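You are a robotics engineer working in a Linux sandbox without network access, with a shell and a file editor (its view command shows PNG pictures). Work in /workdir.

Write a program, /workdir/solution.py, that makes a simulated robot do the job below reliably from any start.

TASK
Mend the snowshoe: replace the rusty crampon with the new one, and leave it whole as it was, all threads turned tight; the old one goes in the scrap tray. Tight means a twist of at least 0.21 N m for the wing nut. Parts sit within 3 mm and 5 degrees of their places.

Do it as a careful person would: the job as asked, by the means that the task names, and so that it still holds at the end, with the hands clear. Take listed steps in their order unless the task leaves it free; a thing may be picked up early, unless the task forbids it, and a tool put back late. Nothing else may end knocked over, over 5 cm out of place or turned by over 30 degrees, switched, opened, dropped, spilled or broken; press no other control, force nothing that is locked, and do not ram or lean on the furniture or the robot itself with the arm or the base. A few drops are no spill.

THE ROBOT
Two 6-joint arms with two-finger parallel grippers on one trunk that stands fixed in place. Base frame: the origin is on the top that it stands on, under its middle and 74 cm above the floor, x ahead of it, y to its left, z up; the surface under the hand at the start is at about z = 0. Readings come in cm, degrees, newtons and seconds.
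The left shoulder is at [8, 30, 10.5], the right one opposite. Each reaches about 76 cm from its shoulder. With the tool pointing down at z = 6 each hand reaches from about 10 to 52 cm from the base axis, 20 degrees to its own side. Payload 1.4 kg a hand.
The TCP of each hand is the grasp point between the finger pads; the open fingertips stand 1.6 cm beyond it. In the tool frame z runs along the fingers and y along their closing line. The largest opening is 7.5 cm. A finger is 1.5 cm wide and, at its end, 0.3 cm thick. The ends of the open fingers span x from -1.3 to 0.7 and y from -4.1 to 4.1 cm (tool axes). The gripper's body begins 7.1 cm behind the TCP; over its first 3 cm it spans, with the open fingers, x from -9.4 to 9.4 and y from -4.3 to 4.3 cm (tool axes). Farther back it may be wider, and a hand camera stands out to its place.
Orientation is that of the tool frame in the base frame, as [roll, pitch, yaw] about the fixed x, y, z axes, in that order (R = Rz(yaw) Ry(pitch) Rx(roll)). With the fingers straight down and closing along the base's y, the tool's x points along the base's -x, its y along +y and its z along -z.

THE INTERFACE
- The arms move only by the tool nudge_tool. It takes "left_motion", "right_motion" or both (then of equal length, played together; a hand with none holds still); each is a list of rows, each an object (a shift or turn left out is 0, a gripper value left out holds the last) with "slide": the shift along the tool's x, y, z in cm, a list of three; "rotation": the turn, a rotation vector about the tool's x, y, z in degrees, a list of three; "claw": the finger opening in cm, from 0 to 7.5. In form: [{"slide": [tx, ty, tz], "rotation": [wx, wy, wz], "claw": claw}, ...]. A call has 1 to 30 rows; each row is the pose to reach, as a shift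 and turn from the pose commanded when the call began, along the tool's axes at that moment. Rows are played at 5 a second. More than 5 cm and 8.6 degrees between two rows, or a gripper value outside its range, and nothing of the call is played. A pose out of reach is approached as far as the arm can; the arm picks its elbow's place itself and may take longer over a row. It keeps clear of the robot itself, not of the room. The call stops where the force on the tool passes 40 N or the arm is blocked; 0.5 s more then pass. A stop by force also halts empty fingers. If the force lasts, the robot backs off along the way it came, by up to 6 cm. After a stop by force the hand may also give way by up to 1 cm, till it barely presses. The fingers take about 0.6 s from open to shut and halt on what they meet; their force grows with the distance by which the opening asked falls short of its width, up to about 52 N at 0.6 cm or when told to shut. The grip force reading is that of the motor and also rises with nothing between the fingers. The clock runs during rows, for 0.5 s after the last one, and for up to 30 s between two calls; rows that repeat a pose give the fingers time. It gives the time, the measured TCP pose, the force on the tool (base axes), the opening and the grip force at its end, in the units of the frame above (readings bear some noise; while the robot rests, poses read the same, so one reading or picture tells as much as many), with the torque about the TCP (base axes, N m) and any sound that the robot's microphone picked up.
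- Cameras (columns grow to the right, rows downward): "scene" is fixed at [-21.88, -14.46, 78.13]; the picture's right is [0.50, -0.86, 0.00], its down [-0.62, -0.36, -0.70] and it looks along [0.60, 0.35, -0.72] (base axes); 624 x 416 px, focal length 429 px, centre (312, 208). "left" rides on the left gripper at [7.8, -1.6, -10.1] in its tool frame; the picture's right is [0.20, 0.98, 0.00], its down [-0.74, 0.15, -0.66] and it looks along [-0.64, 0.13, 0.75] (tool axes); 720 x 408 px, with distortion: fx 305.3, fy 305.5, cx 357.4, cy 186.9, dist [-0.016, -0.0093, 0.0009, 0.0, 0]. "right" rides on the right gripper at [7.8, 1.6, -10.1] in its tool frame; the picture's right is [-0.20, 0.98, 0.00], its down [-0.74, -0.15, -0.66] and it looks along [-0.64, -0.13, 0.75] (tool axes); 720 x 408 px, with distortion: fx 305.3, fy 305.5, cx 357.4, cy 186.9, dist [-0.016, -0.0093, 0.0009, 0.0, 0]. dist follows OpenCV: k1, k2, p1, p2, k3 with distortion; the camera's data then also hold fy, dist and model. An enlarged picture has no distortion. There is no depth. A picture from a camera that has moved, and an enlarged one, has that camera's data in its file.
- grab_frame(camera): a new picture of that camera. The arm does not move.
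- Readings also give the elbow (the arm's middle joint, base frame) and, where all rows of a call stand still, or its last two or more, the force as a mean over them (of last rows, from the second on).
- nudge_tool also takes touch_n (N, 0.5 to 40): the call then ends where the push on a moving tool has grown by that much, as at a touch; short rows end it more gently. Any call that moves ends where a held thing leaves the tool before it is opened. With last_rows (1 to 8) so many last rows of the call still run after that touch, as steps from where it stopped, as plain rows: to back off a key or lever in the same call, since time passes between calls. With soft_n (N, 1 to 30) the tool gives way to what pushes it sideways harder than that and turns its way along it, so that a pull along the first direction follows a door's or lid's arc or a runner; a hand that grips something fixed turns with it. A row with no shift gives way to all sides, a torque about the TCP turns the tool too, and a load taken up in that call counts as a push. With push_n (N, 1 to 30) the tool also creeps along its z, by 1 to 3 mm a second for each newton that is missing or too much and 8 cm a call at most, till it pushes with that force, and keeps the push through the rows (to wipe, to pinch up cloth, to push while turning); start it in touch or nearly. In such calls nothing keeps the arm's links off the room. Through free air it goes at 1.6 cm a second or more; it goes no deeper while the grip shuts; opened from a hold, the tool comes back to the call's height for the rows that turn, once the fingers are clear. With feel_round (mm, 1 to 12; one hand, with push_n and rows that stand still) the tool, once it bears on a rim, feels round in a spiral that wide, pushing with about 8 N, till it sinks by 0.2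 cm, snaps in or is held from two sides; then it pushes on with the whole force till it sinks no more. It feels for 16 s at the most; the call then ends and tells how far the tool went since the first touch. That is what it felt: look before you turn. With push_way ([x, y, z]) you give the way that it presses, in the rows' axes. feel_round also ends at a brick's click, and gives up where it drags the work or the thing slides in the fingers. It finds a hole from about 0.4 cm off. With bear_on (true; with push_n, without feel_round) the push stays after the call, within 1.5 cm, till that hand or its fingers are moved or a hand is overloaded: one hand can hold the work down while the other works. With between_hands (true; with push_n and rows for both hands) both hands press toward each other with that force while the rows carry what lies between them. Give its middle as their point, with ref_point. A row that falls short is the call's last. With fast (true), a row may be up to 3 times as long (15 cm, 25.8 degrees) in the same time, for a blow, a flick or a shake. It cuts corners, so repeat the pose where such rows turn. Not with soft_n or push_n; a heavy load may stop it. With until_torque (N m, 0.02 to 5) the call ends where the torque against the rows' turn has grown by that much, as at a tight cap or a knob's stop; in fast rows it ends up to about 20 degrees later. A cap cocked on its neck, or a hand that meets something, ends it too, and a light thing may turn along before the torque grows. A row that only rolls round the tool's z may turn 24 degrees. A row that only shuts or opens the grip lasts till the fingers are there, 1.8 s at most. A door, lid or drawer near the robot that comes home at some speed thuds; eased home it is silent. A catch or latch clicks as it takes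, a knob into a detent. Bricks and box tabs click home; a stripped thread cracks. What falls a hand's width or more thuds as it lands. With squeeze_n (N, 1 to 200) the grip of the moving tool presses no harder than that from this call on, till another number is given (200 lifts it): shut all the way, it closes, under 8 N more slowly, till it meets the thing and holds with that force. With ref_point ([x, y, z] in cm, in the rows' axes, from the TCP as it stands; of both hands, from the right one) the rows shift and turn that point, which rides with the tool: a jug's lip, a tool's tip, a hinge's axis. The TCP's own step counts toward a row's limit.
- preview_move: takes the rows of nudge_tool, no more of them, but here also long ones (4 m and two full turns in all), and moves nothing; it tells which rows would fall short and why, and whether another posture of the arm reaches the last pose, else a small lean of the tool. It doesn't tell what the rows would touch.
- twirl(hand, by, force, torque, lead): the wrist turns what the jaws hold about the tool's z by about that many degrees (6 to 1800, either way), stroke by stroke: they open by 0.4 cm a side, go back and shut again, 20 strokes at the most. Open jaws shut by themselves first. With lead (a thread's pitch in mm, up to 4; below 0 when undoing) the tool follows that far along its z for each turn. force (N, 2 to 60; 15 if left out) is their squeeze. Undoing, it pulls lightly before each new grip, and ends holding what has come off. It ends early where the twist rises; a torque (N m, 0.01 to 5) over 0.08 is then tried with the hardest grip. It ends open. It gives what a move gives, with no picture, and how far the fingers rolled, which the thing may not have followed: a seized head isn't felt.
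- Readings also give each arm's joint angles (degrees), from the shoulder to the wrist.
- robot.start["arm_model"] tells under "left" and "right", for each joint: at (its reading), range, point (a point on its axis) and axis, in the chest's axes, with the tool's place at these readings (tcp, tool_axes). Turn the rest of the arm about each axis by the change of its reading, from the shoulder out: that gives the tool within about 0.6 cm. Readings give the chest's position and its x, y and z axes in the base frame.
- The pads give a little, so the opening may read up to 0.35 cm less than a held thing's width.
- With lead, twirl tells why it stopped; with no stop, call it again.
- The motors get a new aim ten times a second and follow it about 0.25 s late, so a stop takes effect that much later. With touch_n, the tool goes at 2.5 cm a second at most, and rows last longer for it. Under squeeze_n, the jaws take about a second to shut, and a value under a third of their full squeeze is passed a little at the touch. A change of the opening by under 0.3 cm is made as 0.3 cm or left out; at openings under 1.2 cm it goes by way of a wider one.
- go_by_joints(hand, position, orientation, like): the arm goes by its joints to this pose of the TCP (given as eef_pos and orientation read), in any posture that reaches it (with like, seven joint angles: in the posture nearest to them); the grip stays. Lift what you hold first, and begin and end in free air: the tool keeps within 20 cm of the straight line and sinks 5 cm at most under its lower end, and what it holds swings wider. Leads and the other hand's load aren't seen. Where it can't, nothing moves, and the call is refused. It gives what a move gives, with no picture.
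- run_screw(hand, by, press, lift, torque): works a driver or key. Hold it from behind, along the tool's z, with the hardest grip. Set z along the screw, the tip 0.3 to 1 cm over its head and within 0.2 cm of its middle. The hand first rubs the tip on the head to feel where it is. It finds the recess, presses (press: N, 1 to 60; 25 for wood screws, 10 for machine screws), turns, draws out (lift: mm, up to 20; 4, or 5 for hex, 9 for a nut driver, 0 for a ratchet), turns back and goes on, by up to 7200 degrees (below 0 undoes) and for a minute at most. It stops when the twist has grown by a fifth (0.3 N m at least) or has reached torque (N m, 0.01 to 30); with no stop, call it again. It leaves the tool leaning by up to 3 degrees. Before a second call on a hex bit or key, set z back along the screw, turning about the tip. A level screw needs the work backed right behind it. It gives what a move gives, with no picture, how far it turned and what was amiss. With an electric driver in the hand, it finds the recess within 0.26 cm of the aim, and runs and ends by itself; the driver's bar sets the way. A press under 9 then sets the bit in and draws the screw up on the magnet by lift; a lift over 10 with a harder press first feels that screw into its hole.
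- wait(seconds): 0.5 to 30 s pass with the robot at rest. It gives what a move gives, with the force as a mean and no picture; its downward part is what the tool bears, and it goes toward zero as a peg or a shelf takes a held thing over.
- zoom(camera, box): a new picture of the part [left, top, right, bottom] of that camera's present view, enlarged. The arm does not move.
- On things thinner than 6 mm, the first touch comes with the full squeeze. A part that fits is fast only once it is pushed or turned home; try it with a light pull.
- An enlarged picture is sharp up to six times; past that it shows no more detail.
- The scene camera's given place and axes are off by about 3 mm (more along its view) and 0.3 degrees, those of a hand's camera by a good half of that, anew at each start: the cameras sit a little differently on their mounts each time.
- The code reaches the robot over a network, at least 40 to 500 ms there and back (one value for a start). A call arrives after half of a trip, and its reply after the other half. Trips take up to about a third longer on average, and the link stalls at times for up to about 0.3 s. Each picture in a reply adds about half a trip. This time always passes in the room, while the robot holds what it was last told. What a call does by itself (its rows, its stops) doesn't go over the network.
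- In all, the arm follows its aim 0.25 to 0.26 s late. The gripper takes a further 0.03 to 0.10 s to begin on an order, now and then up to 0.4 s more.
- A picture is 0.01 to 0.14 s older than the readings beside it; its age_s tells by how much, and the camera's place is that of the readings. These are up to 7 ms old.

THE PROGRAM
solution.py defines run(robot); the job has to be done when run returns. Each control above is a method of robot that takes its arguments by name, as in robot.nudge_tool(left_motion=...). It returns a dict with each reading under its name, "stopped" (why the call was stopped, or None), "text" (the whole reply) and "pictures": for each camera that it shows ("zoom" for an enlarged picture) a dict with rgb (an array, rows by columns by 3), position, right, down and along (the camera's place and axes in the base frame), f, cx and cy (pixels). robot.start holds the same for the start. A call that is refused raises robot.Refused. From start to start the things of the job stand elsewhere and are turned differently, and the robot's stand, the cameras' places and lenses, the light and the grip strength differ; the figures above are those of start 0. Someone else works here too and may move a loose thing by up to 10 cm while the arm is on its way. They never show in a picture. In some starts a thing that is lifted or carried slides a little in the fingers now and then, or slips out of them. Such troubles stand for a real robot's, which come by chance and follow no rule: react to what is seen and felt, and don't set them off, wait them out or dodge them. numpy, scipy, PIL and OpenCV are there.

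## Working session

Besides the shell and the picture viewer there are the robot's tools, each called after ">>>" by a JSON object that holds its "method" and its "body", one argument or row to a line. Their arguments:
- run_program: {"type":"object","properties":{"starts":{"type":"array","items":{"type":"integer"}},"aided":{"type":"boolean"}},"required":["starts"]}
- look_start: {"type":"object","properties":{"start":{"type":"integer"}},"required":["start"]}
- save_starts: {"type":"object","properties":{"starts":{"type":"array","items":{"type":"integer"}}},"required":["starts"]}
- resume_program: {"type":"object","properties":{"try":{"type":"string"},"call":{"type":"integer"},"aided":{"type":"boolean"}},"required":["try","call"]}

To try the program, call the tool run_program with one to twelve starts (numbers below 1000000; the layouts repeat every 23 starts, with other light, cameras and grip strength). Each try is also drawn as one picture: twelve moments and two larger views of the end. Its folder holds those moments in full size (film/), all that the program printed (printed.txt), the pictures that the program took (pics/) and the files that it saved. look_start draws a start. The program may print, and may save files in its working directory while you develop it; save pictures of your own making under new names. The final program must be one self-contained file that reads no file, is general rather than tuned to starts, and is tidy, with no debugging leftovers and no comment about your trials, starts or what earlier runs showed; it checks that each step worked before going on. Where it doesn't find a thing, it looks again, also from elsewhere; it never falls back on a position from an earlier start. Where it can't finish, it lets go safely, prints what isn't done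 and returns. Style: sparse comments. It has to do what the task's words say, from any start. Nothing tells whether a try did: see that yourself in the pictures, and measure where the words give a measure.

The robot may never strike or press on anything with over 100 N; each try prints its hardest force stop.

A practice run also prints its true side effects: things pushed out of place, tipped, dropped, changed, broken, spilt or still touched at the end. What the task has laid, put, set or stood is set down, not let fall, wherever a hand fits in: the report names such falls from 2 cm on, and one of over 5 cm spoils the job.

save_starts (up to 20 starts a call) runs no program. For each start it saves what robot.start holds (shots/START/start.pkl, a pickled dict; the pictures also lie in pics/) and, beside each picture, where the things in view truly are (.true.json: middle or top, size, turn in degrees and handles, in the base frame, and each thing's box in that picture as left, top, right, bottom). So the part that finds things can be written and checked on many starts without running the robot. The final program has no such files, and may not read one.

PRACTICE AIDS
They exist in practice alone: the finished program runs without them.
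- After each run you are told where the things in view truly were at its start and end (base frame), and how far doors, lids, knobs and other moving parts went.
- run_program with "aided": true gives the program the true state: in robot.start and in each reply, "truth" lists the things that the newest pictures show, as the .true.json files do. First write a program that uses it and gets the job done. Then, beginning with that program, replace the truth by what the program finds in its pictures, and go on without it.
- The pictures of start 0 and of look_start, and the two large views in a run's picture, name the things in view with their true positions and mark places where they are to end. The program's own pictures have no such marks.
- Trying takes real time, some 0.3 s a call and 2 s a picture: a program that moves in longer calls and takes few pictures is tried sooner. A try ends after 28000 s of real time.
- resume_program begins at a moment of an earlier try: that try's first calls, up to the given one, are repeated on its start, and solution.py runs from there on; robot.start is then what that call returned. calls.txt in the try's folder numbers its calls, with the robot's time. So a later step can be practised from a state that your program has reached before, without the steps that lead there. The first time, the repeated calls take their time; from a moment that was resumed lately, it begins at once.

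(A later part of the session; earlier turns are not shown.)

```bash
cd /workdir && sed -n 1,380p src/g_job.py
```

```text
# ---------------------------------------------------------------- the job

NUT_SEAT = CRAMPON_THICK + BAR_THICK
NUT_PITCH = 0.1
NUT_FREE = 1.36
TIGHT = 0.3
KNOB_TOP = 2.55
CARRY_Z = 4.0
CLEAR_Z = 6.0
SWING = 110
LOOKOUT = pose((20, 0, 21), turn((0, -25, 0))) @ hand_pose((0, 0, 0), 0)
LOOKOUTS = (75, 30, -15, -60)
FALL_HEIGHTS = (0, 2.5, 7.3, 9)

Grip = namedtuple('Grip', 'width opening z headings slide')
CRAMPON_GRIP = Grip(5.4, 6.5, 0.25 + FINGERTIP, (0, 180), 1.25)
BAR_GRIP = Grip(1.58, 3.4, 1.0 + FINGERTIP, (90, 270, 0, 180), 0)
NUT_GRIP = Grip(3.0, 3.9, 1.32 + FINGERTIP, (90, 270), 0)


class Lost(Unfinished):
    """A part is not where it was thought to be."""

    def __init__(self, part, how='is not where it was'):
        super().__init__(f'the {part.name} {how}')
        self.part = part


class Part:
    """A loose thing. place is its pose in the room, or in the tool's frame while an arm holds it.

    It is askew from when it fell or was knocked until it is next set down.
    """

    def __init__(self, name, pattern, size, grip=None):
        self.name, self.pattern, self.body, self.size, self.grip = name, pattern, pattern.body, np.array(size), grip
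        self.place, self.arm, self.askew = None, None, False

    def holds(self, freedom=0):
        """The poses of a hand that grips the part, in the part's frame; with more freedom, shifted and leaning too."""
        shifts = span(freedom * self.grip.slide, 1.25)
        return [hand_pose((shift, 0, self.grip.z), heading) @ nudge((0, 0, 0, 0, pitch, 0))
                for shift, pitch, heading in grid(shifts, span(freedom * 12, 12), self.grip.headings)]

    def underside(self, place):
        return apply(place, grid((-0.5, 0.5), (-0.5, 0.5), [0]) * self.size)

    def balls(self, place):
        radius = min(self.size[1:]) / 2 + 0.2
        points = grid(*[np.linspace(radius - half, half - radius, int(half / radius) + 1) if half > radius else [0]
                        for half in self.size[:2] / 2], [radius - 0.2])
        return np.c_[apply(place, points), np.full(len(points), radius)]


def above(place, height):
    return place @ pose((0, 0, height))


class Job:
    def __init__(self, robot):
        self.robot = robot
        self.arms = self.left, self.right = Arm(robot, 'left'), Arm(robot, 'right')
        self.snowshoe = Part('snowshoe', SHOE_PATTERN, (44, 14.7, 0))
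        self.old = Part('rusty crampon', OLD_PATTERN, (10.8, 5.4, 2.1), CRAMPON_GRIP)
        self.new = Part('new crampon', NEW_PATTERN, (10.8, 5.4, 2.1), CRAMPON_GRIP)
        self.bar = Part('clamp bar', BAR_PATTERN, (9.2, 2.1, 2.25), BAR_GRIP)
        self.nuts = [Part('wing nut', NUT_PATTERN, (3.0, 1.73, 2.48), NUT_GRIP) for _ in STUDS]
        self.tray = Part('scrap tray', TRAY_PATTERN, (16, 12, 3.2))
        self.leaflet = Part('leaflet', LEAFLET_PATTERN, (42, 19.3, 26.5))
        self.parts = [self.old, self.new, self.bar, *self.nuts, self.tray, self.leaflet]
        self.seated, self.missing, self.creep = [], [], None

    @property
    def shoe(self):
        return self.snowshoe.place

    def on_shoe(self, x, y, z, yaw=0.0):
        return self.shoe @ flat(x, y, z, yaw)

    def height(self, frame):
        return frame[2, 3] - PLATE_Z

    def other(self, arm):
        return self.right if arm is self.left else self.left

    def held(self, arm):
        return next((part for part in self.parts if part.arm is arm), None)

    def standing(self, without=()):
        return [(part.body, part.place) for part in self.parts
                if part.place is not None and not part.arm and part not in (*without, *self.missing)]

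    def shoe_parts(self, frame):
        return [] if frame is None else [(SHOE, frame)] + [(STUD, frame @ pose((x, 0, 0))) for x in STUDS]

    def surroundings(self, *without):
        cradle = [] if self.shoe is None else [(CRADLE, self.shoe)]
        return self.shoe_parts(self.shoe) + cradle + self.standing(without)

    def over_shoe(self, points, margin=0.0):
        return np.all(np.abs(apply(inv(self.shoe), points)[..., :2] + (5.5, 0)) < np.add((22, 7.4), margin), axis=-1)

    def on_top(self, part):
        return part.place is not None and not part.arm and self.height(part.place) > -3

    # -------- seeing

    def scenery(self, arm, tool, without=(), shoe=True):
        """What may hide a thing from a hand's camera."""
        things = fingers(arm.gap, tool) + self.standing(without) + self.shoe_parts(self.shoe if shoe else None)
        return things + [(part.body, tool @ part.place) for part in self.parts
                         if part.arm is arm and part not in without]

    def look(self, eye, box=None):
        """A picture by an arm's camera or, with no arm, by the fixed one, which knows what the arms hide in it."""
        view = eye.look(box) if eye else take_view(self.robot, 'scene', box)
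        view.arms = [(MAST, pose())] + [(part.body, part.arm.tool @ part.place) for part in self.parts if part.arm]
        for arm in self.arms:
            view.arms += fingers(arm.gap, arm.tool) if arm is eye else arm.shape()
        return view

    def spot(self, eye, part, z, things):
        """Tells whether a camera finds a part by its colour and confirms it by its edges, and notes its place."""
        view = self.look(eye)
        for guess, score in spots([view], part.pattern, z, things):
            if score > 0.4:
                close = self.look(eye, box_around(view, apply(guess, part.pattern.outside), 2.5 if eye else 1.3))
                slack = [2, 2, 2, 3, 3, 6] if eye else [1, 1, 0.3, 0.4, 0.4, 6]
                seen = fit_lying(close, part.body, guess, things + close.arms, 2.0, slack)
                if seen.share > 0.62:
                    middle = seen.frame[:3, 3] if eye else close.on_level(close.project(seen.frame[:3, 3]), z)
                    part.place = flat(*middle[:2], z, yaw_of(seen.frame))
                    return True
        return False

    def lookouts(self):
        """Arms and poses from which their cameras overlook the table."""
        for arm, way in zip(self.arms, (-1, 1)):
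            for bearing in LOOKOUTS:
                lookout = flat(*arm.points[0, :2], 0, way * bearing) @ LOOKOUT
                if self.room(arm, lookout) > 2:
                    yield arm, lookout

    def viewpoint(self, arm, part, headings, rise):
        """The pose with room for the hand from which its camera sees most of a part, or None."""
        rim, rated = apply(part.place, border(*part.size[:2] / 2, part.size[2], 1)), []
        for heading, back, side, up in grid(headings, (0, 3.5, 7, 10), span(7, 7), (rise, rise + 4)):
            hand = arm.leaned(flat(*part.place[:3, 3], heading) @ hand_pose((-back, side, up), 0))
            if self.room(arm, hand, self.load(arm)) > 2:
                eye = hand @ arm.mount
                local = apply(inv(eye), rim)
                depth = cast(eye[:3, 3], unit(rim - eye[:3, 3]), self.scenery(arm, hand, [part]))[0]
                inside = np.all(np.abs(local[:, :2]) < local[:, 2:] * (0.95, 0.52), axis=1)
                seen = np.mean(inside & (depth > np.linalg.norm(local, axis=1)))
                rated.append((seen - 0.015 * distance(hand, part.place), hand))
        return max(rated, key=lambda option: option[0], default=(0, None))[1]

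    def find(self, part, z=0.0):
        """Searches for a thing that lies level, with the fixed camera and then from one lookout after another."""
        things = [] if part is self.snowshoe else self.surroundings(part)
        if self.spot(None, part, z, things) or self.spot(self.left, part, z, things):
            return
        for arm, lookout in self.lookouts():
            self.go_alone(arm, lookout)
            if self.spot(None, part, z, things) or self.spot(arm, part, z, things):
                return
        raise Unfinished(f'the {part.name} is not found')

    def sightings(self, part):
        """Likely places of a fallen part, from views around its last place and then from the lookouts."""
        last, things, tried = part.place, self.surroundings(part), []
        pattern = part.pattern._replace(colour=CHROME) if part is self.new else part.pattern
        for arm in self.arms:
            self.rest(arm)
        views = [self.look(None)]
        views.append(self.look(None, box_around(views[0], apply(levelled(last, 4), border(15, 15, 0, 15)), 1)))
        near = [(arm, arm.leaned(flat(*last[:2, 3], 18, arm.bearing(last) + swing) @ hand_pose((-4, 0, 0), 0)))
                for arm in self.arms for swing in (0, 70, -70)]
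        near = [(arm, hand) for arm, hand in near if self.room(arm, hand) > 2][:3]
        for stage in [near, *([lookout] for lookout in self.lookouts())]:
            for arm, hand in stage:
                self.go_alone(arm, hand, 7)
                views.append(self.look(arm))
            found = sorted((hit for z in FALL_HEIGHTS for hit in spots(views, pattern, z, things)), key=lambda hit: -hit[1])
            for place, score in found:
                on_top = self.height(place) > -3
                if (score > max(0.3, found[0][1] - 0.2) and self.over_shoe(place[:3, 3], 2 if on_top else -2) == on_top
                        and all(distance(place, other) > 2.5 for other in tried)):
                    tried.append(place)
                    yield place

    def confirm(self, part, place):
        """Tells whether a part is seen near a place from two sides, and notes how it lies."""
        part.place = place
        for arm in self.arms:
            headings = arm.bearing(place) + span(80, 40)
            hand = self.viewpoint(arm, part, headings, 8)
            if hand is None:
                continue
            try:
                self.go_alone(arm, hand, 7)
                self.see_askew(arm, part, wide=True)
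                other = self.viewpoint(arm, part, headings[np.abs(wrap(headings - heading_of(hand))) > 30], 8)
                self.go_alone(arm, hand if other is None else other)
                self.see_askew(arm, part)
                return True
            except Lost as trouble:
                if trouble.part is not part:
                    raise
                return False
        return False

    def find_fallen(self, part):
        """Searches for a part that may lie anyhow, on the table or on the snowshoe."""
        last, knocked, part.askew = part.place, not part.askew, True
        if part in self.seated:
            self.seated.remove(part)
        if knocked and self.confirm(part, last):
            return
        part.place = last
        if not any(self.confirm(part, place) for place in self.sightings(part)):
            part.place = last
            raise Unfinished(f'the {part.name} is not found')

    def register(self, arm, rough=False):
        """Takes a picture and sets the arm's estimate right by the snowshoe in it."""
        view = arm.look(CLOSE_BOX)
        parts = self.shoe_parts(pose()) + [(part.body, inv(self.shoe) @ part.place) for part in self.seated]
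        others = self.scenery(arm, view.tool, self.seated, shoe=False)
        fits = [] if rough else [fit(view, parts, self.shoe, [0.3, 0.3, 0.3, 1, 1, 1], others, reaches=(12, 6, 3))]
        if rough or fits[0].share < 0.7:
            pivot = pose(view.on_level(view.size / 2, PLATE_Z), view.frame[:3, :3])
            about = [(body, inv(pivot) @ self.shoe @ place) for body, place in parts]
            reach, tilts = (4, (0, -4, 4)) if rough else (2.4, [0])
            for tilt in tilts:
                steps = grid(span(reach, reach / 16), span(reach, reach / 16), [0], [tilt], [0], span(1.5 * reach, 3))
                guess = catch(view, about, pivot, steps, 2 * reach, others) @ inv(pivot) @ self.shoe
                fits.append(fit(view, parts, guess, [1, 1, 1, 4, 4, 4], others, reaches=(18, 12, 8, 5, 3)))
        view.registered = best(*fits).share > (0.7 if rough else 0.65)
        if view.registered:
            arm.learn(view, self.shoe, best(*fits))
        return view

    def overlook(self, arm, swings=(0, 35, -35)):
        """Takes a hand over the binding plate and sets its estimate right there."""
        for swing in swings:
            self.go_alone(arm, hand_pose(self.on_shoe(0, 0, 7.5)[:3, 3], arm.bearing(self.shoe) + swing), 5)
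            if self.register(arm, not arm.registered).registered:
                arm.registered = True
                return
        raise Lost(self.snowshoe)

    def see_standing(self, part, reach=0.3, angle=12):
        """Refines the pose of a part that stands on the snowshoe."""
        view = self.register(self.left)
        others = self.scenery(self.left, view.tool, [part])
        steps = grid(span(reach, 0.1), span(reach, 0.1), [0], [0], [0], span(angle, 4))
        guess = catch(view, [(part.body, pose())], part.place, steps, 2.5, others)
        seen = fit(view, [(part.body, pose())], guess, [0.3, 0.3, 0.03, 0.3, 0.3, 8], others, reaches=(6, 4, 3))
        if seen.share < 0.6:
            raise Lost(part)
        part.place = seen.frame if tilt_of(part.place) > 3 else levelled(seen.frame, part.place[2, 3])

    def see_on_table(self, arm, part, wide=False):
        """Refines the pose of a part on the table, and the arm's estimate by that it lies level."""
        view, z = self.look(arm, WIDE_BOX if wide else CLOSE_BOX), part.place[2, 3]
        others = self.surroundings(part)
        slack = np.r_[1, 1, 0.25 + arm.doubt()[2], [0.4 + arm.doubt()[3:5].max()] * 2, 8]
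        seen = fit_lying(view, part.body, part.place, others + view.arms, 3.0 if wide else 1.2, slack)
        if wide and seen.share < 0.8:
            guess = spots([view], part.pattern, z, others, area_around(part.place), 1)[0][0]
            guess = flat(*guess[:3, 3], yaw_of(part.place) + wrap(yaw_of(guess) - yaw_of(part.place), 180))
            seen = best(seen, fit_lying(view, part.body, guess, others + view.arms, 1.2, slack))
        if seen.share < (0.7 if wide else 0.6):
            raise Lost(part)
        from_tool, free = inv(view.tool) @ seen.frame, np.diag([30.0, 30, 0, 0, 0, 30]) ** 2
        arm.learn(view, levelled(seen.frame, z), seen._replace(spread=seen.spread + free))
        part.place = levelled(arm.tool @ from_tool, z)

    def see_askew(self, arm, part, wide=False):
        """Measures the whole pose of a part that may lie anyhow; if wide, also which way up and round."""
        view, starts = self.look(arm, WIDE_BOX), [(part.body, part.place)]
        if wide:
            upright = part.pattern.body
            starts = [(body, levelled(part.place, part.place[2, 3]) @ flat(0, 0, 0, yaw) @ nudge((0, 0, 0, *tilt, 0)))
                      for body in dict.fromkeys([upright, OVERTURNED.get(upright, upright)])
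                      for yaw in (range(0, 180, 20) if upright is NUT else (0, 180))
                      for tilt in ((0, 0), (22, 0), (-22, 0), (0, 18), (0, -18))]
        others, slack = self.surroundings(part) + view.arms, [1, 1, 1.5, 12, 12, 8]
        fits = [(fit_lying(view, body, start, others, 2.5 if wide else 1.2, slack), body) for body, start in starts]
        seen, body = max(fits, key=lambda option: option[0].share)
        if seen.share < 0.68 or distance(seen.frame, part.place) > (5 if wide else 2):
            raise Lost(part)
        part.place, part.body = seen.frame, body

    def see_on_stud(self, view, nut, x, wide=False):
        """Measures how high a nut sits on its stud and how it is turned."""
        others, alone, fits = self.scenery(self.left, view.tool, [nut]), [(NUT, pose())], []
        steps = grid([0], [0], span(0.6 if wide else 0.15, 0.05), [0], [0], span(24, 3))
        for yaw in range(0, 180 if wide else 1, 45):
            guess = self.on_shoe(x, 0, self.height(nut.place), yaw_of(inv(self.shoe) @ nut.place) + yaw)
            guess = catch(view, alone, guess, steps, 2, others)
            fits.append(fit(view, alone, guess, [0.03, 0.03, 0.3, 0.5, 0.5, 10], others, reaches=(6, 4, 3)))
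        return best(*fits)

    def see_in_hand(self, view, part):
        """Refines how a part sits in the fingers. Tells whether it was seen there."""
        others, about = self.scenery(part.arm, view.tool, [part]), [(part.body, part.place)]
        seen = fit(view, about, view.tool, [0.1, 0.05, 0.06, 0.7, 2, 1], others, reaches=(6, 4, 3))
        if seen.share < 0.7:
            steps = grid(span(0.6, 0.1), [0], span(0.6, 0.1), [0], span(15, 3), [0])
            guess = catch(view, about, view.tool, steps, 2.5, others)
            wider = fit(view, about, guess, [0.3, 0.05, 0.3, 1, 5, 2], others, reaches=(8, 5, 3, 3))
            seen = best(seen, wider)
        if seen.share > 0.5:
            part.place = inv(view.tool) @ seen.frame @ part.place
        return seen.share > 0.5

    # -------- moving

    def obstacles(self, arm, without=()):
        """A function that tells the room around sets of balls."""
        things = self.surroundings(*without) + [(MAST, pose())]
        things += [(BASE, flat(*each.points[0, :2], 0)) for each in self.arms]
        other = self.other(arm)
        others = other.balls(other.joints, *self.load(other))

        def room(balls):
            apart = np.linalg.norm(balls[..., None, :3] - others[:, :3], axis=-1) - balls[..., None, 3] - others[:, 3]
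            over_table = (balls[..., 2] - balls[..., 3]).min(-1) + 2.5
            return np.min([clearance(balls, things), apart.min((-2, -1)), over_table], axis=0)
        return room

    def load(self, arm, claw=None):
        """Balls for the fingers and for what they hold."""
        part = self.held(arm)
        return [finger_balls(max(arm.gap, claw or 0))] + ([part.balls(part.place)] if part else [])

    def room(self, arm, hand, extra=(), touched=()):
        """The room around an arm and some more balls with the hand at a pose, far below 0 if that is out of reach."""
        joints = arm.posture(hand)
        return -99 if joints is None else self.obstacles(arm, touched)(arm.balls(joints, *extra))

    def finger_room(self, arm, hand, part, *touched):
        """The room around an arm that is about to grip a part, or to let go of it."""
        return self.room(arm, hand, [finger_balls(part.grip.opening) - (0, 0, 0.5, 0)], [part, *touched])

    def travel(self, arm, target, claw=None):
        """Goes through free air to a pose, leaning as much as the reach needs. A load is kept low and off the snowshoe."""
        def risk(balls):
            if len(extra) < 2:
                return 0
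            carried = balls[:, -len(extra[1]):, :3]
            over = self.over_shoe(carried, 1).mean(1)
            return np.sum(0.02 * carried[..., 2].mean(1) + 0.4 * np.maximum(over - min(over[0], over[-1]), 0))

        goal, extra = arm.posture(arm.leaned(target)), self.load(arm, claw)
        if goal is None:
            raise Unfinished(f'a place is out of reach of the {arm.side} arm')
        route = arm.route(goal, self.obstacles(arm), extra, risk)
        if route.room < -0.5:
            raise Unfinished(f'the {arm.side} arm has no clear way')
        lead = difference(arm.command, arm.chain(arm.joints)[0])
        commands = [shifted(arm.chain(joints)[0], lead * share)
                    for joints, share in zip(route.path, np.linspace(1, 0, len(route.path)))]
        stopped = arm.send(commands[1:] or commands, claw, fast=True)
        self.check_hold(arm)
        if stopped:
            raise Unfinished(f'the {arm.side} arm was stopped on its way: {stopped}')

    def go_alone(self, arm, target, claw=None):
        self.rest(self.other(arm))
        self.travel(arm, target, None if self.held(arm) else claw)

    def rest(self, arm):
        outward = 1 if arm is self.left else -1
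        place = apply(flat(*arm.points[0, :2], 0, 45 * outward), (24, 0, 15))
        if norm(arm.tool[:3, 3] - place) > 4:
```

```bash
cd /workdir && sed -n 380,730p src/g_job.py
```

```text
        if norm(arm.tool[:3, 3] - place) > 4:
            self.travel(arm, hand_pose(place, -15 * outward))

    def lift(self, arm, rise, claw=None, wobble=0.0):
        if rise > 0:
            poses = [arm.leaned(step) for step in line(arm.goal, raised(arm.goal, rise), 0.25 if wobble else 1)]
            arm.play(wobbled(poses, wobble), claw)
            self.check_hold(arm)

    def check_hold(self, arm):
        part = self.held(arm)
        if part and arm.gap < part.grip.width - 0.7:
            part.place, part.arm, part.askew = arm.tool @ part.place, None, True
            raise Lost(part, 'left the fingers')

    def shut(self, arm, part):
        arm.grip(0, squeeze_n=60)
        for _ in range(2):
            if arm.reply[arm.side + '_gripper_force'] < 15:
                arm.grip(0)
        if abs(arm.gap - part.grip.width + 0.12) > 0.3:
            arm.grip(part.grip.opening)
            raise Lost(part, 'was not between the fingers')
        held = inv(arm.tool) @ part.place
        held[1, 3] = 0
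        part.place, part.arm = held, arm
        if part in self.seated:
            self.seated.remove(part)

    def release(self, part, place):
        arm, part.place, part.arm, part.askew = part.arm, place, None, False
        arm.grip(part.grip.width + 0.9)

    def lower_onto(self, arm, part, hand):
        arm.play(wobbled(line(arm.goal, hand, 0.25) + [hand] * 6, 1.5))
        self.shut(arm, part)

    # -------- on the snowshoe

    def shoe_holds(self, arm, holds, *places):
        """Those of the holds with which an arm can handle a part at these places on the snowshoe."""
        return [hold for hold in holds if all(self.room(arm, arm.leaned(raised(place @ hold, rise), lean)) > 1
                                              for place in places for rise, lean in ((0, 0), (2.5, 5)))]

    def take_from_shoe(self, part, hold):
        """Grips a part that lies on the snowshoe and lifts it clear."""
        arm = self.left
        rise = part.size[2] + FINGERTIP + 0.6 - part.grip.z
        hover = max(rise, KNOB_TOP + FINGERTIP + 0.4 - self.height(part.place @ hold))
        self.travel(arm, raised(part.place @ hold, hover + 0.5), part.grip.opening)
        for height in (hover, rise):
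            arm.settle(raised(part.place @ hold, height), within=0.2)
            self.see_standing(part)
        self.lower_onto(arm, part, part.place @ hold)
        self.see_in_hand(self.register(arm), part)
        self.lift_clear(part)

    def lift_clear(self, part):
        """Draws a held part up off the studs, and on until it is seen to be above all on the snowshoe."""
        arm = part.arm
        self.lift(arm, STUD_TOP + 0.7 - self.height(arm.goal @ part.place), wobble=1.0)
        for _ in range(4):
            self.lift(arm, CARRY_Z + 0.5 + PLATE_Z - part.underside(arm.tool @ part.place)[:, 2].min())
            self.see_in_hand(self.register(arm), part)
            if part.underside(arm.tool @ part.place)[:, 2].min() > PLATE_Z + CARRY_Z - 0.6:
                return
        raise Unfinished(f'the {part.name} does not come clear of the snowshoe')

    def line_up(self, part, target, within):
        """Brings a held part to a pose over the snowshoe, by sight. Returns the last view."""
        arm = part.arm
        for _ in range(4):
            arm.settle(target @ inv(part.place), within=max(within, 0.07))
            self.check_hold(arm)
            view = self.register(arm)
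            self.see_in_hand(view, part)
            miss = difference(view.tool @ part.place, target)
            if norm(miss[:2]) + np.radians(abs(miss[5])) * part.size[0] / 3 < within and norm(miss[3:5]) < 1.5:
                break
        return view

    def carry_over(self, part, target):
        arm = part.arm
        if distance(arm.tool, target) > 25 or self.height(arm.tool) < 0:
            self.travel(arm, levelled(target, PLATE_Z + CARRY_Z + 1.5) @ inv(part.place))
            if not self.register(arm).registered:
                raise Lost(self.snowshoe)
        self.travel(arm, levelled(target, PLATE_Z + CARRY_Z) @ inv(part.place))

    def park(self, part, spot):
        """Sets a held part down on the deck."""
        arm = part.arm
        self.carry_over(part, spot)
        self.line_up(part, raised(spot, 1.6), 0.3)
        down = raised(spot, -0.1) @ inv(part.place)
        arm.play(wobbled(line(arm.goal, down, 0.25) + [down] * 4, 1.0))
        self.check_hold(arm)
        self.release(part, levelled(arm.tool @ part.place, spot[2, 3]))
        self.lift(arm, KNOB_TOP + FINGERTIP + 0.8 - self.height(arm.tool))
        self.see_standing(part)

    def thread_on(self, part, seat):
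        """Lowers a held part over the studs down to its seat, and lets go."""
        arm = part.arm
        ready = levelled(seat, PLATE_Z + STUD_TOP + 0.3)
        self.carry_over(part, seat)
        for _ in range(6):
            if not self.line_up(part, ready, 0.06).registered:
                raise Lost(self.snowshoe)
            entered = raised(ready, -0.3 - min(0.7, STUD_TOP - self.height(seat))) @ inv(part.place)
            arm.play(wobbled(line(arm.goal, entered, 0.07) + [entered] * 6, 1.0, fade=False) + [entered])
            self.check_hold(arm)
            view = self.register(arm)
            self.see_in_hand(view, part)
            now = view.tool @ part.place
            if self.height(now) < STUD_TOP - 0.35 and tilt_of(now) < 4:
                break
            self.lift(arm, 1.2)
        else:
            raise Unfinished(f'the {part.name} does not go over the studs')
        home = raised(seat, -0.12) @ inv(part.place)
        arm.play(wobbled(line(arm.goal, home, 0.12) + [home] * 8, 1.0))
        self.release(part, seat)
        self.lift(arm, max(KNOB_TOP, self.height(seat) + part.size[2]) + FINGERTIP + 0.5 - self.height(arm.tool))

    def check_seat(self, arm, part, seat):
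        view = self.register(arm)
        seen = fit(view, [(part.body, pose())], seat, [0.3, 0.3, 0.3, 3, 3, 3], self.scenery(arm, view.tool, [part]))
        miss = difference(seen.frame, seat)
        if seen.share < 0.6 or norm(miss[:3]) > 0.22 or norm(miss[3:]) > 3:
            raise Lost(part, 'does not lie in its seat')
        part.place = levelled(seen.frame, seat[2, 3])
        self.seated.append(part)

    # -------- on the table

    def takers(self, part, place, options, least=1.5):
        """Those options of arm and hold that have room at a place, roomy and plain ones first."""
        rated = []
        for arm, hold in options:
            room = self.finger_room(arm, place @ hold, part)
            if (room > least and self.room(arm, place @ hold) > 0.4
                    and self.finger_room(arm, arm.leaned(above(place, 5) @ hold, 9), part) > max(least, 0.4)):
                awkward = abs(hold[0, 3]) / 5 - tilt_of(place @ hold) / 20 + (arm is self.right)
                rated.append((awkward - min(room, 2.2) - 3 * min(room, 0.5), arm, hold))
        return [option[1:] for option in sorted(rated, key=lambda option: option[0])]

    def pick_up(self, arm, part, hold):
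        """Grips a part where it lies and lifts it. Returns False if it proves to lie otherwise than planned for."""
        planned, see = part.place, self.see_askew if part.askew else self.see_on_table
        self.go_alone(arm, above(part.place, 7) @ hold, part.grip.opening)
        see(arm, part, wide=not part.askew)
        for height in (3.5, 2.2):
            change = difference(part.place, planned)
            if norm(change[:3]) > 4 or norm(change[3:]) > 20 or self.finger_room(arm, part.place @ hold, part) < -0.2:
                return False
            arm.settle(above(part.place, height) @ hold, within=0.2)
            see(arm, part)
        on_top = self.on_top(part)
        self.lower_onto(arm, part, above(part.place, -0.15) @ hold)
        self.see_in_hand(arm.look(CLOSE_BOX), part)
        if on_top:
            self.lift_clear(part)
        else:
            self.lift(arm, 3)
        return True

    def set_down(self, part, hand, floor):
        """Lowers a held part with the hand toward a pose until it lies on the floor given, and lets go."""
        arm = part.arm
        low = floor - part.underside(hand @ part.place)[:, 2].min()
        arm.settle(raised(hand, low + 3.5), within=0.3)
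        self.check_hold(arm)
        down = raised(hand, floor - (hand @ part.place)[2, 3] - 0.3)
        down = raised(down, max(0, low - 1.5 - down[2, 3] + hand[2, 3]))
        arm.play(wobbled(line(arm.goal, down, 0.3) + [down] * 4, 1.0))
        self.check_hold(arm)
        arm.command = arm.read
        self.release(part, levelled(arm.tool @ part.place, floor))
        self.lift(arm, 5)

    def free_spots(self, part, near):
        """Free places for a part on the table, roomy and near ones first."""
        places = [flat(x, y, 0, yaw) for x, y, yaw in grid(range(8, 35, 2), range(-22, 25, 2), range(0, 360, 20))]
        rooms = self.obstacles(self.left, [part])(np.array([part.balls(raised(place, 2.5)) for place in places]))
        costs = [distance(place, near) + abs(wrap(yaw_of(place) - yaw_of(near))) / 15 - 4 * min(room, 5)
                 for place, room in zip(places, rooms)]
        return [places[k] for k in np.argsort(costs) if rooms[k] > 2]

    def lay_on_table(self, part, spot):
        arm = part.arm
        self.travel(arm, raised(spot, 4) @ inv(part.place))
        self.see_in_hand(arm.look(CLOSE_BOX), part)
        self.set_down(part, spot @ inv(part.place), 0)

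    def relay(self, part, wanted):
        """Lays a part where it can be taken with one of the wanted options of arm and hold."""
        options = [(arm, hold) for arm in self.arms for hold in part.holds(2)]
        free = self.free_spots(part, part.place)
        slips = grid((-0.7, 0.7), (-0.7, 0.7), [0], [0], [0], (-5, 5))
        for arm, hold in self.takers(part, part.place, options, 0.1 if part.askew else 0.4)[:6]:
            for spot in free:
                if (self.takers(part, spot, [(arm, hold)])
                        and all(self.takers(part, spot @ nudge(slip), wanted) for slip in slips)):
                    if self.pick_up(arm, part, hold):
                        self.lay_on_table(part, spot)
                        self.see_on_table(arm, part, wide=True)
                    self.rest(arm)
                    return
        raise Unfinished(f'the {part.name} is out of reach')

    def fetch(self, part, wanted):
        """Takes a part from the table, or from where it fell, with one of the wanted options of arm and hold."""
        for _ in range(6):
            takers = self.takers(part, part.place, wanted, 0.3 if part.askew else 1.5)
            if not takers:
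                self.relay(part, wanted)
                continue
            arm, hold = takers[0]
            if not arm.registered:
                self.overlook(arm)
            if self.pick_up(arm, part, hold):
                return
            self.rest(arm)
        raise Unfinished(f'the {part.name} cannot be taken')

    def over_tray(self, part):
        """The hand's pose that lays a held part in the tray with the least lean and enough room."""
        arm, options = part.arm, []
        for x, side, yaw, rise in grid(span(1.5, 1.5), (0, 180), span(24, 12), (0, 1, 2)):
            hand = arm.leaned(self.tray.place @ flat(x, 0, TRAY_FLOOR + rise, side + yaw) @ inv(part.place))
            if np.abs(part.underside(inv(self.tray.place) @ hand @ part.place)[:, 0]).max() < 7:
                drop = rise + np.ptp(part.underside(hand @ part.place)[:, 2]) / 2
                room = min(self.room(arm, hand), self.finger_room(arm, hand, part, self.tray),
                           self.room(arm, arm.leaned(raised(hand, 6))))
                options.append((drop + 2 * max(2 - room, 0) + abs(yaw) / 30 + abs(x) / 5, rise, hand))
        cost, rise, hand = min(options, key=lambda option: option[0])
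        if cost > 12:
            raise Unfinished('the scrap tray is out of reach')
        return hand, TRAY_FLOOR + rise

    def see_tray(self, arm, heading):
        hand = self.viewpoint(arm, self.tray, [heading], 11)
        if hand is None:
            hand = self.viewpoint(arm, self.tray, arm.bearing(self.tray.place) + span(60, 60), 11)
        if hand is None:
            raise Unfinished('the scrap tray is out of reach')
        self.travel(arm, hand)
        self.see_on_table(arm, self.tray, wide=True)

    def scrap(self, part):
        """Lays a held part in the tray, and makes sure that the tray is still around it."""
        arm = part.arm
        self.see_tray(arm, heading_of(self.over_tray(part)[0]))
        self.see_in_hand(arm.look(CLOSE_BOX), part)
        hand, floor = self.over_tray(part)
        self.travel(arm, raised(hand, 6))
        self.set_down(part, hand, floor)
        part.place = levelled(part.place, TRAY_FLOOR)
        self.see_tray(arm, heading_of(hand))

    # -------- wing nuts

    def stroke_start(self, nut, way):
        """The hand's pose on the wings from which it can turn the farthest, and how far that is."""
        ahead = self.left.bearing(nut.place)
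        start = (way * (yaw_of(nut.place) + 90 - ahead) + SWING) % 180 - SWING
        return hand_pose(nut.place[:3, 3] + (0, 0, nut.grip.z), ahead + way * start), SWING - 10 - start

    def over_nut(self, nut, x, way):
        """Swings the open fingers round to a nut's wings and measures the nut."""
        arm = self.left
        for attempt in range(4):
            hand, _ = self.stroke_start(nut, way)
            hover = raised(hand, max(KNOB_TOP + FINGERTIP + 0.6 - self.height(hand), 0))
            if distance(arm.tool, hover) > 2.5:
                self.travel(arm, raised(hover, CLEAR_Z - self.height(hover)), 5.0)
            start = raised(arm.goal, max(hover[2, 3] - arm.goal[2, 3], 0))
            angle = wrap(heading_of(hover) - arm.bearing(hover)) - wrap(heading_of(start) - arm.bearing(hover))
            swing = [shifted(hover, (0, 0, 0, 0, 0, -a)) for a in np.linspace(angle, 0, int(abs(angle) / 20) + 2)]
            arm.play([start] + swing, [nut.grip.opening] + [5.0] * len(swing), fast=True)
            before = arm.tool
            seen = self.see_on_stud(self.register(arm), nut, x, attempt > 0)
            if self.creep is not None:
                self.creep = np.clip(self.creep + 0.6 * difference(arm.tool, before)[:2], -0.4, 0.4)
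            if seen.share > 0.68:
                nut.place = self.on_shoe(x, 0, self.height(seen.frame), yaw_of(inv(self.shoe) @ seen.frame))
                if abs(difference(self.stroke_start(nut, way)[0], arm.tool)[5]) < 25:
                    return
        raise Lost(nut, 'is not seen on its stud')

    def grip_nut(self, nut, x, way):
        """Takes a nut by its wings. Returns how far the hand can turn it."""
        arm = self.left
        self.over_nut(nut, x, way)
        hand, angle = self.stroke_start(nut, way)
        if norm(difference(arm.tool, hand)[:2]) > 0.25:
            arm.settle(pose((*hand[:2, 3], arm.goal[2, 3]), hand[:3, :3]), within=0.15)
        arm.play([pose((*hand[:2, 3], arm.goal[2, 3]), hand[:3, :3]), raised(hand, 0.1)], nut.grip.opening)
        self.shut(arm, nut)
        return angle

    def twist(self, x, angle, step, press=0.0, **options):
        """Turns the hand about a stud, leaning against the creep that earlier strokes gave the snowshoe."""
        arm, axis = self.left, self.on_shoe(x, 0, 0)
        start = inv(axis) @ arm.tool
        self.creep = np.zeros(2) if self.creep is None else self.creep
        return arm.play([shifted(axis @ flat(0, 0, a / 360 * NUT_PITCH - press, a) @ start, self.creep * abs(a) / 180)
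                         for a in np.linspace(0, angle, int(np.ceil(abs(angle) / step)) + 1)[1:]], **options)

    def leave_nut(self, nut, x, height):
        self.release(nut, self.on_shoe(x, 0, height, yaw_of(inv(self.shoe) @ self.left.tool @ nut.place)))

    def unscrew(self, nut, x):
        """Turns a nut off its stud and lifts it clear."""
        arm, self.creep = self.left, None
        for _ in range(30):
            angle = self.grip_nut(nut, x, 1)
            height = self.height(arm.tool @ nut.place) + angle / 360 * NUT_PITCH
            self.twist(x, angle, 15, fast=True)
            if height > NUT_FREE - 0.07 and arm.gap > nut.grip.width - 0.5:
                low = arm.tool
                arm.play(wobbled(line(arm.goal, raised(low, 0.9), 0.15), 1.0))
                seen = self.see_in_hand(self.register(arm), nut)
                if seen and self.height(arm.tool @ nut.place) > NUT_FREE + 0.25:
                    self.lift_clear(nut)
                    return
                arm.go(raised(low, -0.2), step=0.4)
            self.leave_nut(nut, x, min(height, NUT_FREE))
        raise Unfinished('a wing nut does not come off')

    def tighten(self, nut, x):
        """Turns a nut down its stud until it twice in a row resists with the full twist."""
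        arm, stops, self.creep = self.left, 0, None
        for _ in range(30):
            angle = self.grip_nut(nut, x, -1)
            height, before = self.height(arm.tool @ nut.place), arm.joints[5]
            stopped = self.twist(x, -angle, 7.5, 0.25 * (height > NUT_FREE - 0.15), until_torque=TIGHT)
            turned = abs(arm.joints[5] - before)
            height = max(height - turned / 360 * NUT_PITCH, NUT_SEAT)
            self.leave_nut(nut, x, height)
            stops = stops + 1 if stopped and height < NUT_SEAT + 0.3 else 0
            if stops >= 2 and turned < 20:
                self.lift(arm, CLEAR_Z - self.height(arm.tool))
                return
        raise Unfinished('a wing nut does not turn tight')
```

```bash
cd /workdir && cat src/h_steps.py src/z_run.py; cat dbg.py; cat t10.py; cat lib.py; cat lg.sh
```

```text
# ---------------------------------------------------------------- the steps

NUT_SPOTS = ((-9.3, -2.9), (-9.3, 2.9))
BAR_SPOT = (-19.5, 0)
TRIES = 5


class Mender(Job):
    """The steps of the job. Each can be begun anew from wherever a mishap left its part."""

    def steps(self):
        return [('find the things', self.survey),
                ('take off the rear wing nut', lambda: self.remove_nut(0)),
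                ('take off the front wing nut', lambda: self.remove_nut(1)),
                ('take off the clamp bar', self.remove_bar),
                ('scrap the rusty crampon', self.remove_crampon),
                ('fit the new crampon', lambda: self.mount(self.new, 0)),
                ('fit the clamp bar', lambda: self.mount(self.bar, CRAMPON_THICK)),
                ('tighten the front wing nut', lambda: self.mount_nut(1)),
                ('tighten the rear wing nut', lambda: self.mount_nut(0))]

    def survey(self):
        self.rest(self.right)
        self.rest(self.left)
        views = [self.look(None)]
        self.find(self.snowshoe, PLATE_Z)
        self.old.place, self.bar.place = self.shoe, self.on_shoe(0, 0, CRAMPON_THICK)
        for nut, x in zip(self.nuts, STUDS):
            nut.place = self.on_shoe(x, 0, NUT_SEAT)
        self.seated = [self.old, self.bar]
        for swing in (0, 70, -70):
            self.overlook(self.left, swing + np.array([0, 20, -20]))
            views.append(self.look(self.left))
        views.append(self.look(None))
        self.right.error[9:13] = self.left.error[9:13]
        place, score = spots(views, LEAFLET_PATTERN, 0, self.shoe_parts(self.shoe), area_around(self.shoe, 40), 1)[0]
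        self.leaflet.place = place if score > 0.35 else None
        self.find(self.new)
        self.find(self.tray)

    def facing(self, nut, place):
        """A place for a held nut, turned so that the hand is at ease there."""
        return flat(*place[:3, 3], nut.arm.bearing(place) - 75 - heading_of(inv(nut.place)))

    def on_stud(self, nut, x):
        return not nut.arm and norm(apply(inv(self.shoe), nut.place[:3, 3])[:2] - (x, 0)) < 0.3

    def take(self, part, goal=None):
        """Gets a part into a hand, with a hold that suits the place on the snowshoe where it is to go, if any."""
        if part.arm:
            return
        if part.askew or not self.on_top(part):
            arms = self.arms if part is self.new else [self.left]
            self.fetch(part, [(arm, hold) for arm in arms for hold in (
                part.holds(2) if goal is None else self.shoe_holds(arm, part.holds(1), goal))])
            return
        self.rest(self.right)
        if part in self.nuts:
            ease = self.left.bearing(part.place) - 20
            holds = sorted(part.holds(), key=lambda hold: abs(wrap(heading_of(part.place @ hold) - ease)))
        else:
            holds = self.shoe_holds(self.left, part.holds(), part.place, part.place if goal is None else goal)
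        if not holds:
            raise Unfinished(f'the {part.name} is out of reach')
        self.take_from_shoe(part, holds[0])

    def remove_nut(self, index):
        nut, spot = self.nuts[index], self.on_shoe(*NUT_SPOTS[index], DECK_Z)
        if self.on_stud(nut, STUDS[index]):
            self.unscrew(nut, STUDS[index])
        self.take(nut, spot)
        self.park(nut, self.facing(nut, spot))

    def remove_bar(self):
        spot = self.on_shoe(*BAR_SPOT, DECK_Z)
        self.take(self.bar, spot)
        self.park(self.bar, spot)

    def in_tray(self, part):
        return not part.arm and np.all(np.abs(apply(inv(self.tray.place), part.place[:3, 3])) < (4, 3.5, 1))

    def remove_crampon(self):
        if not self.in_tray(self.old):
            self.take(self.old)
            self.scrap(self.old)
        if not self.in_tray(self.old):
            self.old.askew = True
            raise Lost(self.old, 'is not in the tray')
        self.rest(self.left)

    def mount(self, part, height):
        if part.body is not part.pattern.body:
            raise Unfinished(f'the {part.name} lies upside down')
        seat = self.on_shoe(0, 0, height)
        self.take(part, seat)
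        arm = part.arm
        self.thread_on(part, seat)
        self.check_seat(arm, part, seat)
        if arm is self.right:
            self.rest(arm)

    def mount_nut(self, index):
        nut, x = self.nuts[index], STUDS[index]
        if not self.on_stud(nut, x):
            seat = self.on_shoe(x, 0, NUT_FREE)
            self.take(nut, seat)
            self.thread_on(nut, self.facing(nut, seat))
        self.tighten(nut, x)

    def back_off(self, arm):
        self.lift(arm, min(5, CLEAR_Z - self.height(arm.tool)))

    def locate(self, part):
        if part is self.snowshoe:
            riders = [(rider, inv(self.shoe) @ rider.place) for rider in self.parts if self.on_top(rider)]
            for arm in self.arms:
                self.rest(arm)
                arm.registered = False
            self.find(part, PLATE_Z)
            for rider, place in riders:
                rider.place = self.shoe @ place
            self.overlook(self.left)
        elif part.askew or self.on_top(part):
            self.find_fallen(part)
        else:
            self.find(part)

    def attempt(self, step):
        """Runs a step. After a mishap it backs off, finds what is missing and begins the step anew."""
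        for number in range(1, TRIES + 1):
            try:
                if number > 1:
                    for arm in self.arms:
                        self.back_off(arm)
                while self.missing:
                    self.locate(self.missing[0])
                    self.missing.pop(0)
                return step()
            except Unfinished as trouble:
                if isinstance(trouble, Lost) and trouble.part not in self.missing:
                    self.missing.append(trouble.part)
                if number == TRIES:
                    raise
                print(f'Trying again: {trouble}.')

    def clear_hand(self, arm):
        """Lays down what an arm still holds and takes the arm out of the way."""
        self.back_off(arm)
        part = self.held(arm)
        if part:
            hold = inv(part.place)
            for spot in self.free_spots(part, arm.tool @ part.place):
                if self.takers(part, spot, [(arm, hold)]):
                    self.lay_on_table(part, spot)
                    break
        self.rest(arm)


def run(robot):
    job = Mender(robot)
    steps = job.steps()
    try:
        while steps:
            job.attempt(steps[0][1])
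            steps.pop(0)
        print('The snowshoe is mended.')
    except (Unfinished, robot.Refused) as trouble:
        print(f'Stopped: {trouble}. Not done: {", ".join(name for name, _ in steps)}.')
    for arm in job.arms:
        try:
            job.clear_hand(arm)
        except (Unfinished, robot.Refused) as trouble:
            print(f'The {arm.side} hand is not clear: {trouble}.')


import pickle, time, functools
np.set_printoptions(precision=2,suppress=True,linewidth=190)
LOG=open('log.txt','w',buffering=1)
def log(*a): print(*a,file=LOG)
def short(a):
    r=a.reply; h=a.side
    return f"t={r.get('clock')} F={r[h+'_contact_force']} T={r[h+'_ft_torque']} gap={r[h+'_finger_gap']} g={r[h+'_gripper_force']} roll={r[h+'_joint angles'][6]}"
def extra(r):
    return [l for l in r['text'].split('\n') if not l.startswith(('left_','right_','chest','clock','stops so far','left joints','right joints','stopped in'))]
def p6(T): return np.r_[T[:3,3],turn_vector(T)]
def true_shoe(robot):
    o=[t for t in robot.start['truth'] if t['name']=='snowshoe'][0]
    return flat(*o['centre'][:2],7.8,o['yaw'])@pose((5.42,0,0))
LAST=[0]; CALLS=[0]; COUNT=[0,0]; DEPTH=[0]; VIEWS=[]
def watch(J):
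    def out(*a): log(f'{CALLS[0]:4d}'+' '*DEPTH[0],*a)
    def rel(T): return T if J.shoe is None else inv(J.shoe)@T
    def wrapm(obj,name,after=None,quiet=False):
        f=getattr(obj,name)
        def g(*a,**k):
            if not quiet: out(name,*[x.name for x in a if isinstance(x,Part)],*[x.side for x in a if isinstance(x,Arm) and x.side=='right'],*[round(x,2) for x in a if isinstance(x,(int,float))])
            DEPTH[0]+=1
            try: r=f(*a,**k)
            except Unfinished as e:
                out('!!',name,repr(e)); raise
            finally: DEPTH[0]-=1
            if after: after(r,*a,**k)
            return r
        setattr(obj,name,g)
    class Counter:
        def __init__(s,r): s.r=r
        def __getattr__(s,n):
            f=getattr(s.r,n)
            if n in('start','Refused'): return f
            def g(**k): CALLS[0]+=1; return f(**k)
            return g
    J.robot=Counter(J.robot)
    for A in (J.left,J.right):
        A.robot=J.robot
        def sent(r,c,*a,A=A,**k):
            T=rel(A.tool); out('.',A.side[0],len(c),'at',T[:3,3],round(heading_of(T)),'lag',difference(A.tool,A.goal),short(A),r or '',extra(A.reply) or '')
        wrapm(A,'send',sent,True)
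        def learn(v,known,seen,f=A.learn,A=A):
            d=difference(known@inv(seen.frame)@v.tool,v.tool); f(v,known,seen); out('learn',round(seen.share,2),d,'left',difference(A.tool,v.tool)[:3])
        A.learn=learn
        wrapm(A,'route',lambda r,*a:out('route',len(r.path),round(r.room,1),round(r.cost,1)),True)
    def take_view_(robot,camera,box=None,f=take_view):
        v=f(robot,camera,box); COUNT[box is None]+=1; v.index=(camera if box is None else 'zoom',CALLS[0]); VIEWS[:]=[(CALLS[0],camera,v)]; return v
    globals()['take_view']=take_view_
    def keep(v,arm):
        pickle.dump(dict(call=CALLS[0],index=COUNT[0]-1,kind=v.index[0],frame=v.frame,tool=v.tool,gap=arm.gap,shoe=J.shoe,parts=[(p.name,p.place,p.arm and p.arm.side) for p in J.parts]),STATES); STATES.flush()
    STATES=open('states.pkl','wb')
    wrapm(J,'register',lambda v,arm,*a,**k:(v.registered or out('!! not registered'),keep(v,arm)),True)
    wrapm(J,'see_standing',lambda r,p,*a,**k:out('standing',p6(rel(p.place))),True)
    wrapm(J,'see_on_table',lambda r,arm,p,*a,**k:(out('on table',p.name,p6(p.place)),keep(VIEWS[-1][2],arm)),True)
    wrapm(J,'see_on_stud',lambda r,*a,**k:out('on stud',round(r.share,2),p6(rel(r.frame))),True)
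    wrapm(J,'check_seat',lambda r,a,p,*b,**k:out('seat',p.name,p6(rel(p.place))),True)
    wrapm(J,'find',lambda r,p,*a,**k:out('found',p.name,p6(p.place)),True)
    wrapm(J,'see_askew',lambda r,a,p,*b,**k:out('askew',p.name,'OVER' if p.body is not p.pattern.body else '',p6(rel(p.place)),'world',p.place[:3,3],round(yaw_of(p.place))),True)
    wrapm(J,'confirm',lambda r,p,F,**k:out('confirmed',r,p6(F)[[0,1,2,5]]),True)
    wrapm(J,'look',lambda v,eye,*a,**k:keep(v,eye or J.left),True)
    g=globals()
    def spots_(*a,f=spots,**k):
        r=f(*a,**k); out('spots',[(p6(F)[[0,1,5]].round(1).tolist(),round(s,2)) for F,s in r[:2]]); return r
    def fit_lying_(*a,f=fit_lying,**k):
        r=f(*a,**k); out('lying',round(r.share,2),p6(r.frame)); return r
    def fit_(*a,f=fit,**k):
        r=f(*a,**k); LAST[0]=r.share; return r
    g['fit']=fit_
    g['spots'],g['fit_lying']=spots_,fit_lying_
    wrapm(J,'see_in_hand',lambda r,v,p,**k:(out('in hand',round(LAST[0],2),p6(p.place@hand_pose((0,0,p.grip.z),round(heading_of(inv(p.place))/90)*90)),'->',p6(rel(v.tool@p.place))),keep(v,p.arm)),True)
    for n in dir(J):
        if n in 'travel rest shut release lift take_from_shoe pick_up find_fallen line_up park thread_on unscrew tighten twist scrap relay fetch locate set_down survey remove_nut remove_bar remove_crampon mount mount_nut overlook lift_clear see_tray clear_hand lay_on_table'.split(): wrapm(J,n)
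def truly(robot,name):
    o=[t for t in robot.start['truth'] if t['name']==name and t['yaw']!=45]
    return flat(*o[0]['centre'][:2],0,o[0]['yaw']) if o else None

class Mender(Mender):
    def __init__(self,robot):
        super().__init__(robot); watch(self)
from lib import *
import inspect
class R: pass
class Stop(Exception): pass
def H(hs): return [(a.side[0],round(heading_of(h)),round(180-tilt_of(h)),float(h[0,3])) for a,h in hs]
for i in range(23):
    r=R(); r.start=start(i); J=Job(r); t=truth(i); S=J.snowshoe.place=trueS(i)
    def P(n): o=[o for o in t[n] if o['yaw']!=45][0]; return flat(*o['centre'][:2],0,o['yaw'])
    J.tray.place,J.new.place,J.leaflet.place=P('scrap tray'),P('crampon'),P('leaflet')
    for A in (J.left,J.right):
        o=1 if A is J.left else -1
        Hh=hand_pose(apply(flat(*A.points[0,:2],0,45*o),(24,0,15)),-15*o); q=A.posture(Hh); assert q is not None
        A.reply=dict(A.reply); A.reply[A.side+'_joint angles']=list(np.insert(q,2,0))
    def tk(arm,part,hold):
        l=inspect.stack()[1].frame.f_locals; spot=l.get('spot')
        raise Stop(H([(arm,hold)]),float(round(J.room(arm,part.place@hold,part),1)),*(() if spot is None else (spot[:2,3].tolist(),round(yaw_of(spot)),H(J.takers(part,spot,l['mounters'])))))
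    J.take_from_table=tk; t0=time.time()
    try: J.fetch(J.new,S)
    except Exception as e: print(i,J.new.place[:2,3],round(yaw_of(J.new.place)),e,round(time.time()-t0,1),[len(J.shoe_holds(J.left,p.holds(),*pl)) for p,pl in ((J.old,[S]),(J.bar,[J.on_shoe(0,0,.3),J.on_shoe(-19.5,0,DECK_Z)]))])
import glob
exec(''.join(open(f).read() for f in sorted(glob.glob('/workdir/src/*.py')) if not f.endswith('z_run.py')))
import json,pickle,time
from dev import load,save
np.set_printoptions(precision=2,suppress=True,linewidth=170)
def toolpose(r,h='left'):
    return pose(r[h+'_eef_pos'],Rotation.from_euler('xyz',r[h+'_orientation'],degrees=True).as_matrix())
def truth(i):
    t={}
    for c in ('scene','left','right'):
        for o in json.load(open(f'/workdir/shots/{i}/pics/000_{c}.true.json'))['things']:
            if 'centre' in o and o['centre'] not in [q['centre'] for q in t.get(o['name'],[])]: t.setdefault(o['name'],[]).append(o)
    return t
def trueS(i):
    t=truth(i); o=t['snowshoe'][0]; return flat(*o['centre'][:2],7.8,o['yaw'])@pose((5.42,0,0))
def start(i): return pickle.load(open(f'/workdir/shots/{i}/start.pkl','rb'))
def overlay(view,things,others=(),k=1,ground=ANY,im=None,col=None):
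    o=Outline(view,things,others,ground)
    if im is None: im=cv2.resize(view.rgb,None,fx=k,fy=k,interpolation=cv2.INTER_CUBIC)
    for p,kn,al in zip(o.pixels,o.known,o.alike):
        q=(p+0.5)*k-0.5
        cv2.circle(im,(int(q[0]*16),int(q[1]*16)),14,col or ((0,255,0) if kn else (255,0,255) if al else (0,255,255)),-1,cv2.LINE_AA,4)
    return im
def states(run):
    f=open(f'/workdir/runs/{run}/states.pkl','rb'); out={}
    while True:
        try: s=pickle.load(f); out[s['call']]=s
        except EOFError: return out
def getview(run,call,st=None):
    from PIL import Image
    fs=sorted(glob.glob(f'/workdir/runs/{run}/pics/*_zoom.json'),key=lambda f:int(f.split('/')[-1].split('_')[0]))
    ss=states(run); f=fs[ss[call].get('index',sorted(ss).index(call))]
    j=json.load(open(f))
    j['rgb']=np.array(Image.open(f[:-4]+'png').convert('RGB'))
    v=View(j); v.given=v.frame
    if st is not None: v.frame,v.tool=st['frame'],st['tool']
    return v
BODY={'rusty crampon':OLD,'new crampon':NEW,'clamp bar':BAR,'wing nut':NUT,'scrap tray':TRAY,'leaflet':LEAFLET}
def things_of(st):
    S=st['shoe']
    return [(SHOE,S)]+[(STUD,S@pose((x,0,0))) for x in STUDS]+[(BODY[n],st['tool']@p if a else p) for n,p,a in st['parts'] if p is not None]
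def show(run,*calls,k=1,cols=2,out='/workdir/v/a.png',plain=False):
    ss=states(run); ims=[]
    for c in calls:
        st=ss.get(c); v=getview(run,c,st)
        ims.append(overlay(v,things_of(st),fingers(st['gap'],st['tool']),k) if st and not plain else cv2.resize(v.rgb,None,fx=k,fy=k))
    save(out,*ims,cols=cols)
class Bot: pass
def survey_data(run):
    D=pickle.load(open(f'/workdir/runs/{run}/survey.pkl','rb')); r=Bot(); r.start=D['start']; J=Job(r); out=[]
    for d in D['data']:
        F=d['frame']
        v=View(dict(f=d['f'],cx=d['centre'][0],cy=d['centre'][1],rgb=cv2.imdecode(d['png'],1),right=F[:3,0],down=F[:3,1],along=F[:3,2],position=F[:3,3]))
        v.tool,v.tag,v.eye,v.arms=d['tool'],d['tag'],d['eye'],d['arms']; out.append(v)
    return J,{k:np.array(x) for k,x in D['truth'].items() if k!='key'},out
def restore(J,v):
    for A in (J.left,J.right):
        s=v.arms[A.side]; A.reply,A.error,A.spread,A.mount=s['reply'],s['error'].copy(),s['spread'].copy(),s['mount']
    return {'left':J.left,'right':J.right,None:None}[v.eye]
def prepared(run):
    J,T,vs=survey_data(run)
    v0=View(J.robot.start['pictures']['scene']); v0.arms=[(MAST,pose())]+J.left.shape()+J.right.shape(); v0.tag,v0.eye='start',None
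    V={'start':v0}
    for v in vs:
        e=restore(J,v); v.state=v.arms
        v.arms=sum([fingers(A.gap,v.tool) if A is e else A.shape() for A in (J.left,J.right)],[])
        V[(v.eye[0]+' ' if v.eye else '')+v.tag]=v
    return J,T,V
def raw(run,call):
    """The picture of a call, by the order of calls.txt."""
    from PIL import Image
    kinds=[l.split()[-1] for l in open(f'/workdir/runs/{run}/calls.txt') if l.strip()]
    n=kinds[:call].count('zoom')-1
    fs=sorted(glob.glob(f'/workdir/runs/{run}/pics/*_zoom.png'),key=lambda f:int(f.split('/')[-1].split('_')[0]))
    return np.array(Image.open(fs[n]).convert('RGB'))
#!/bin/bash
# lg.sh run from to [pattern]
awk -v a=$2 -v b=$3 '$1+0>=a && $1+0<=b' /workdir/runs/$1/log.txt | grep -E "${4:-.}" | sed -E 's/ +/ /g; s/ left \[.*//; s/\[ /\[/g; s/ t=[0-9.]+//; s/ g=[0-9.]+//' | cut -c1-${W:-150}
```

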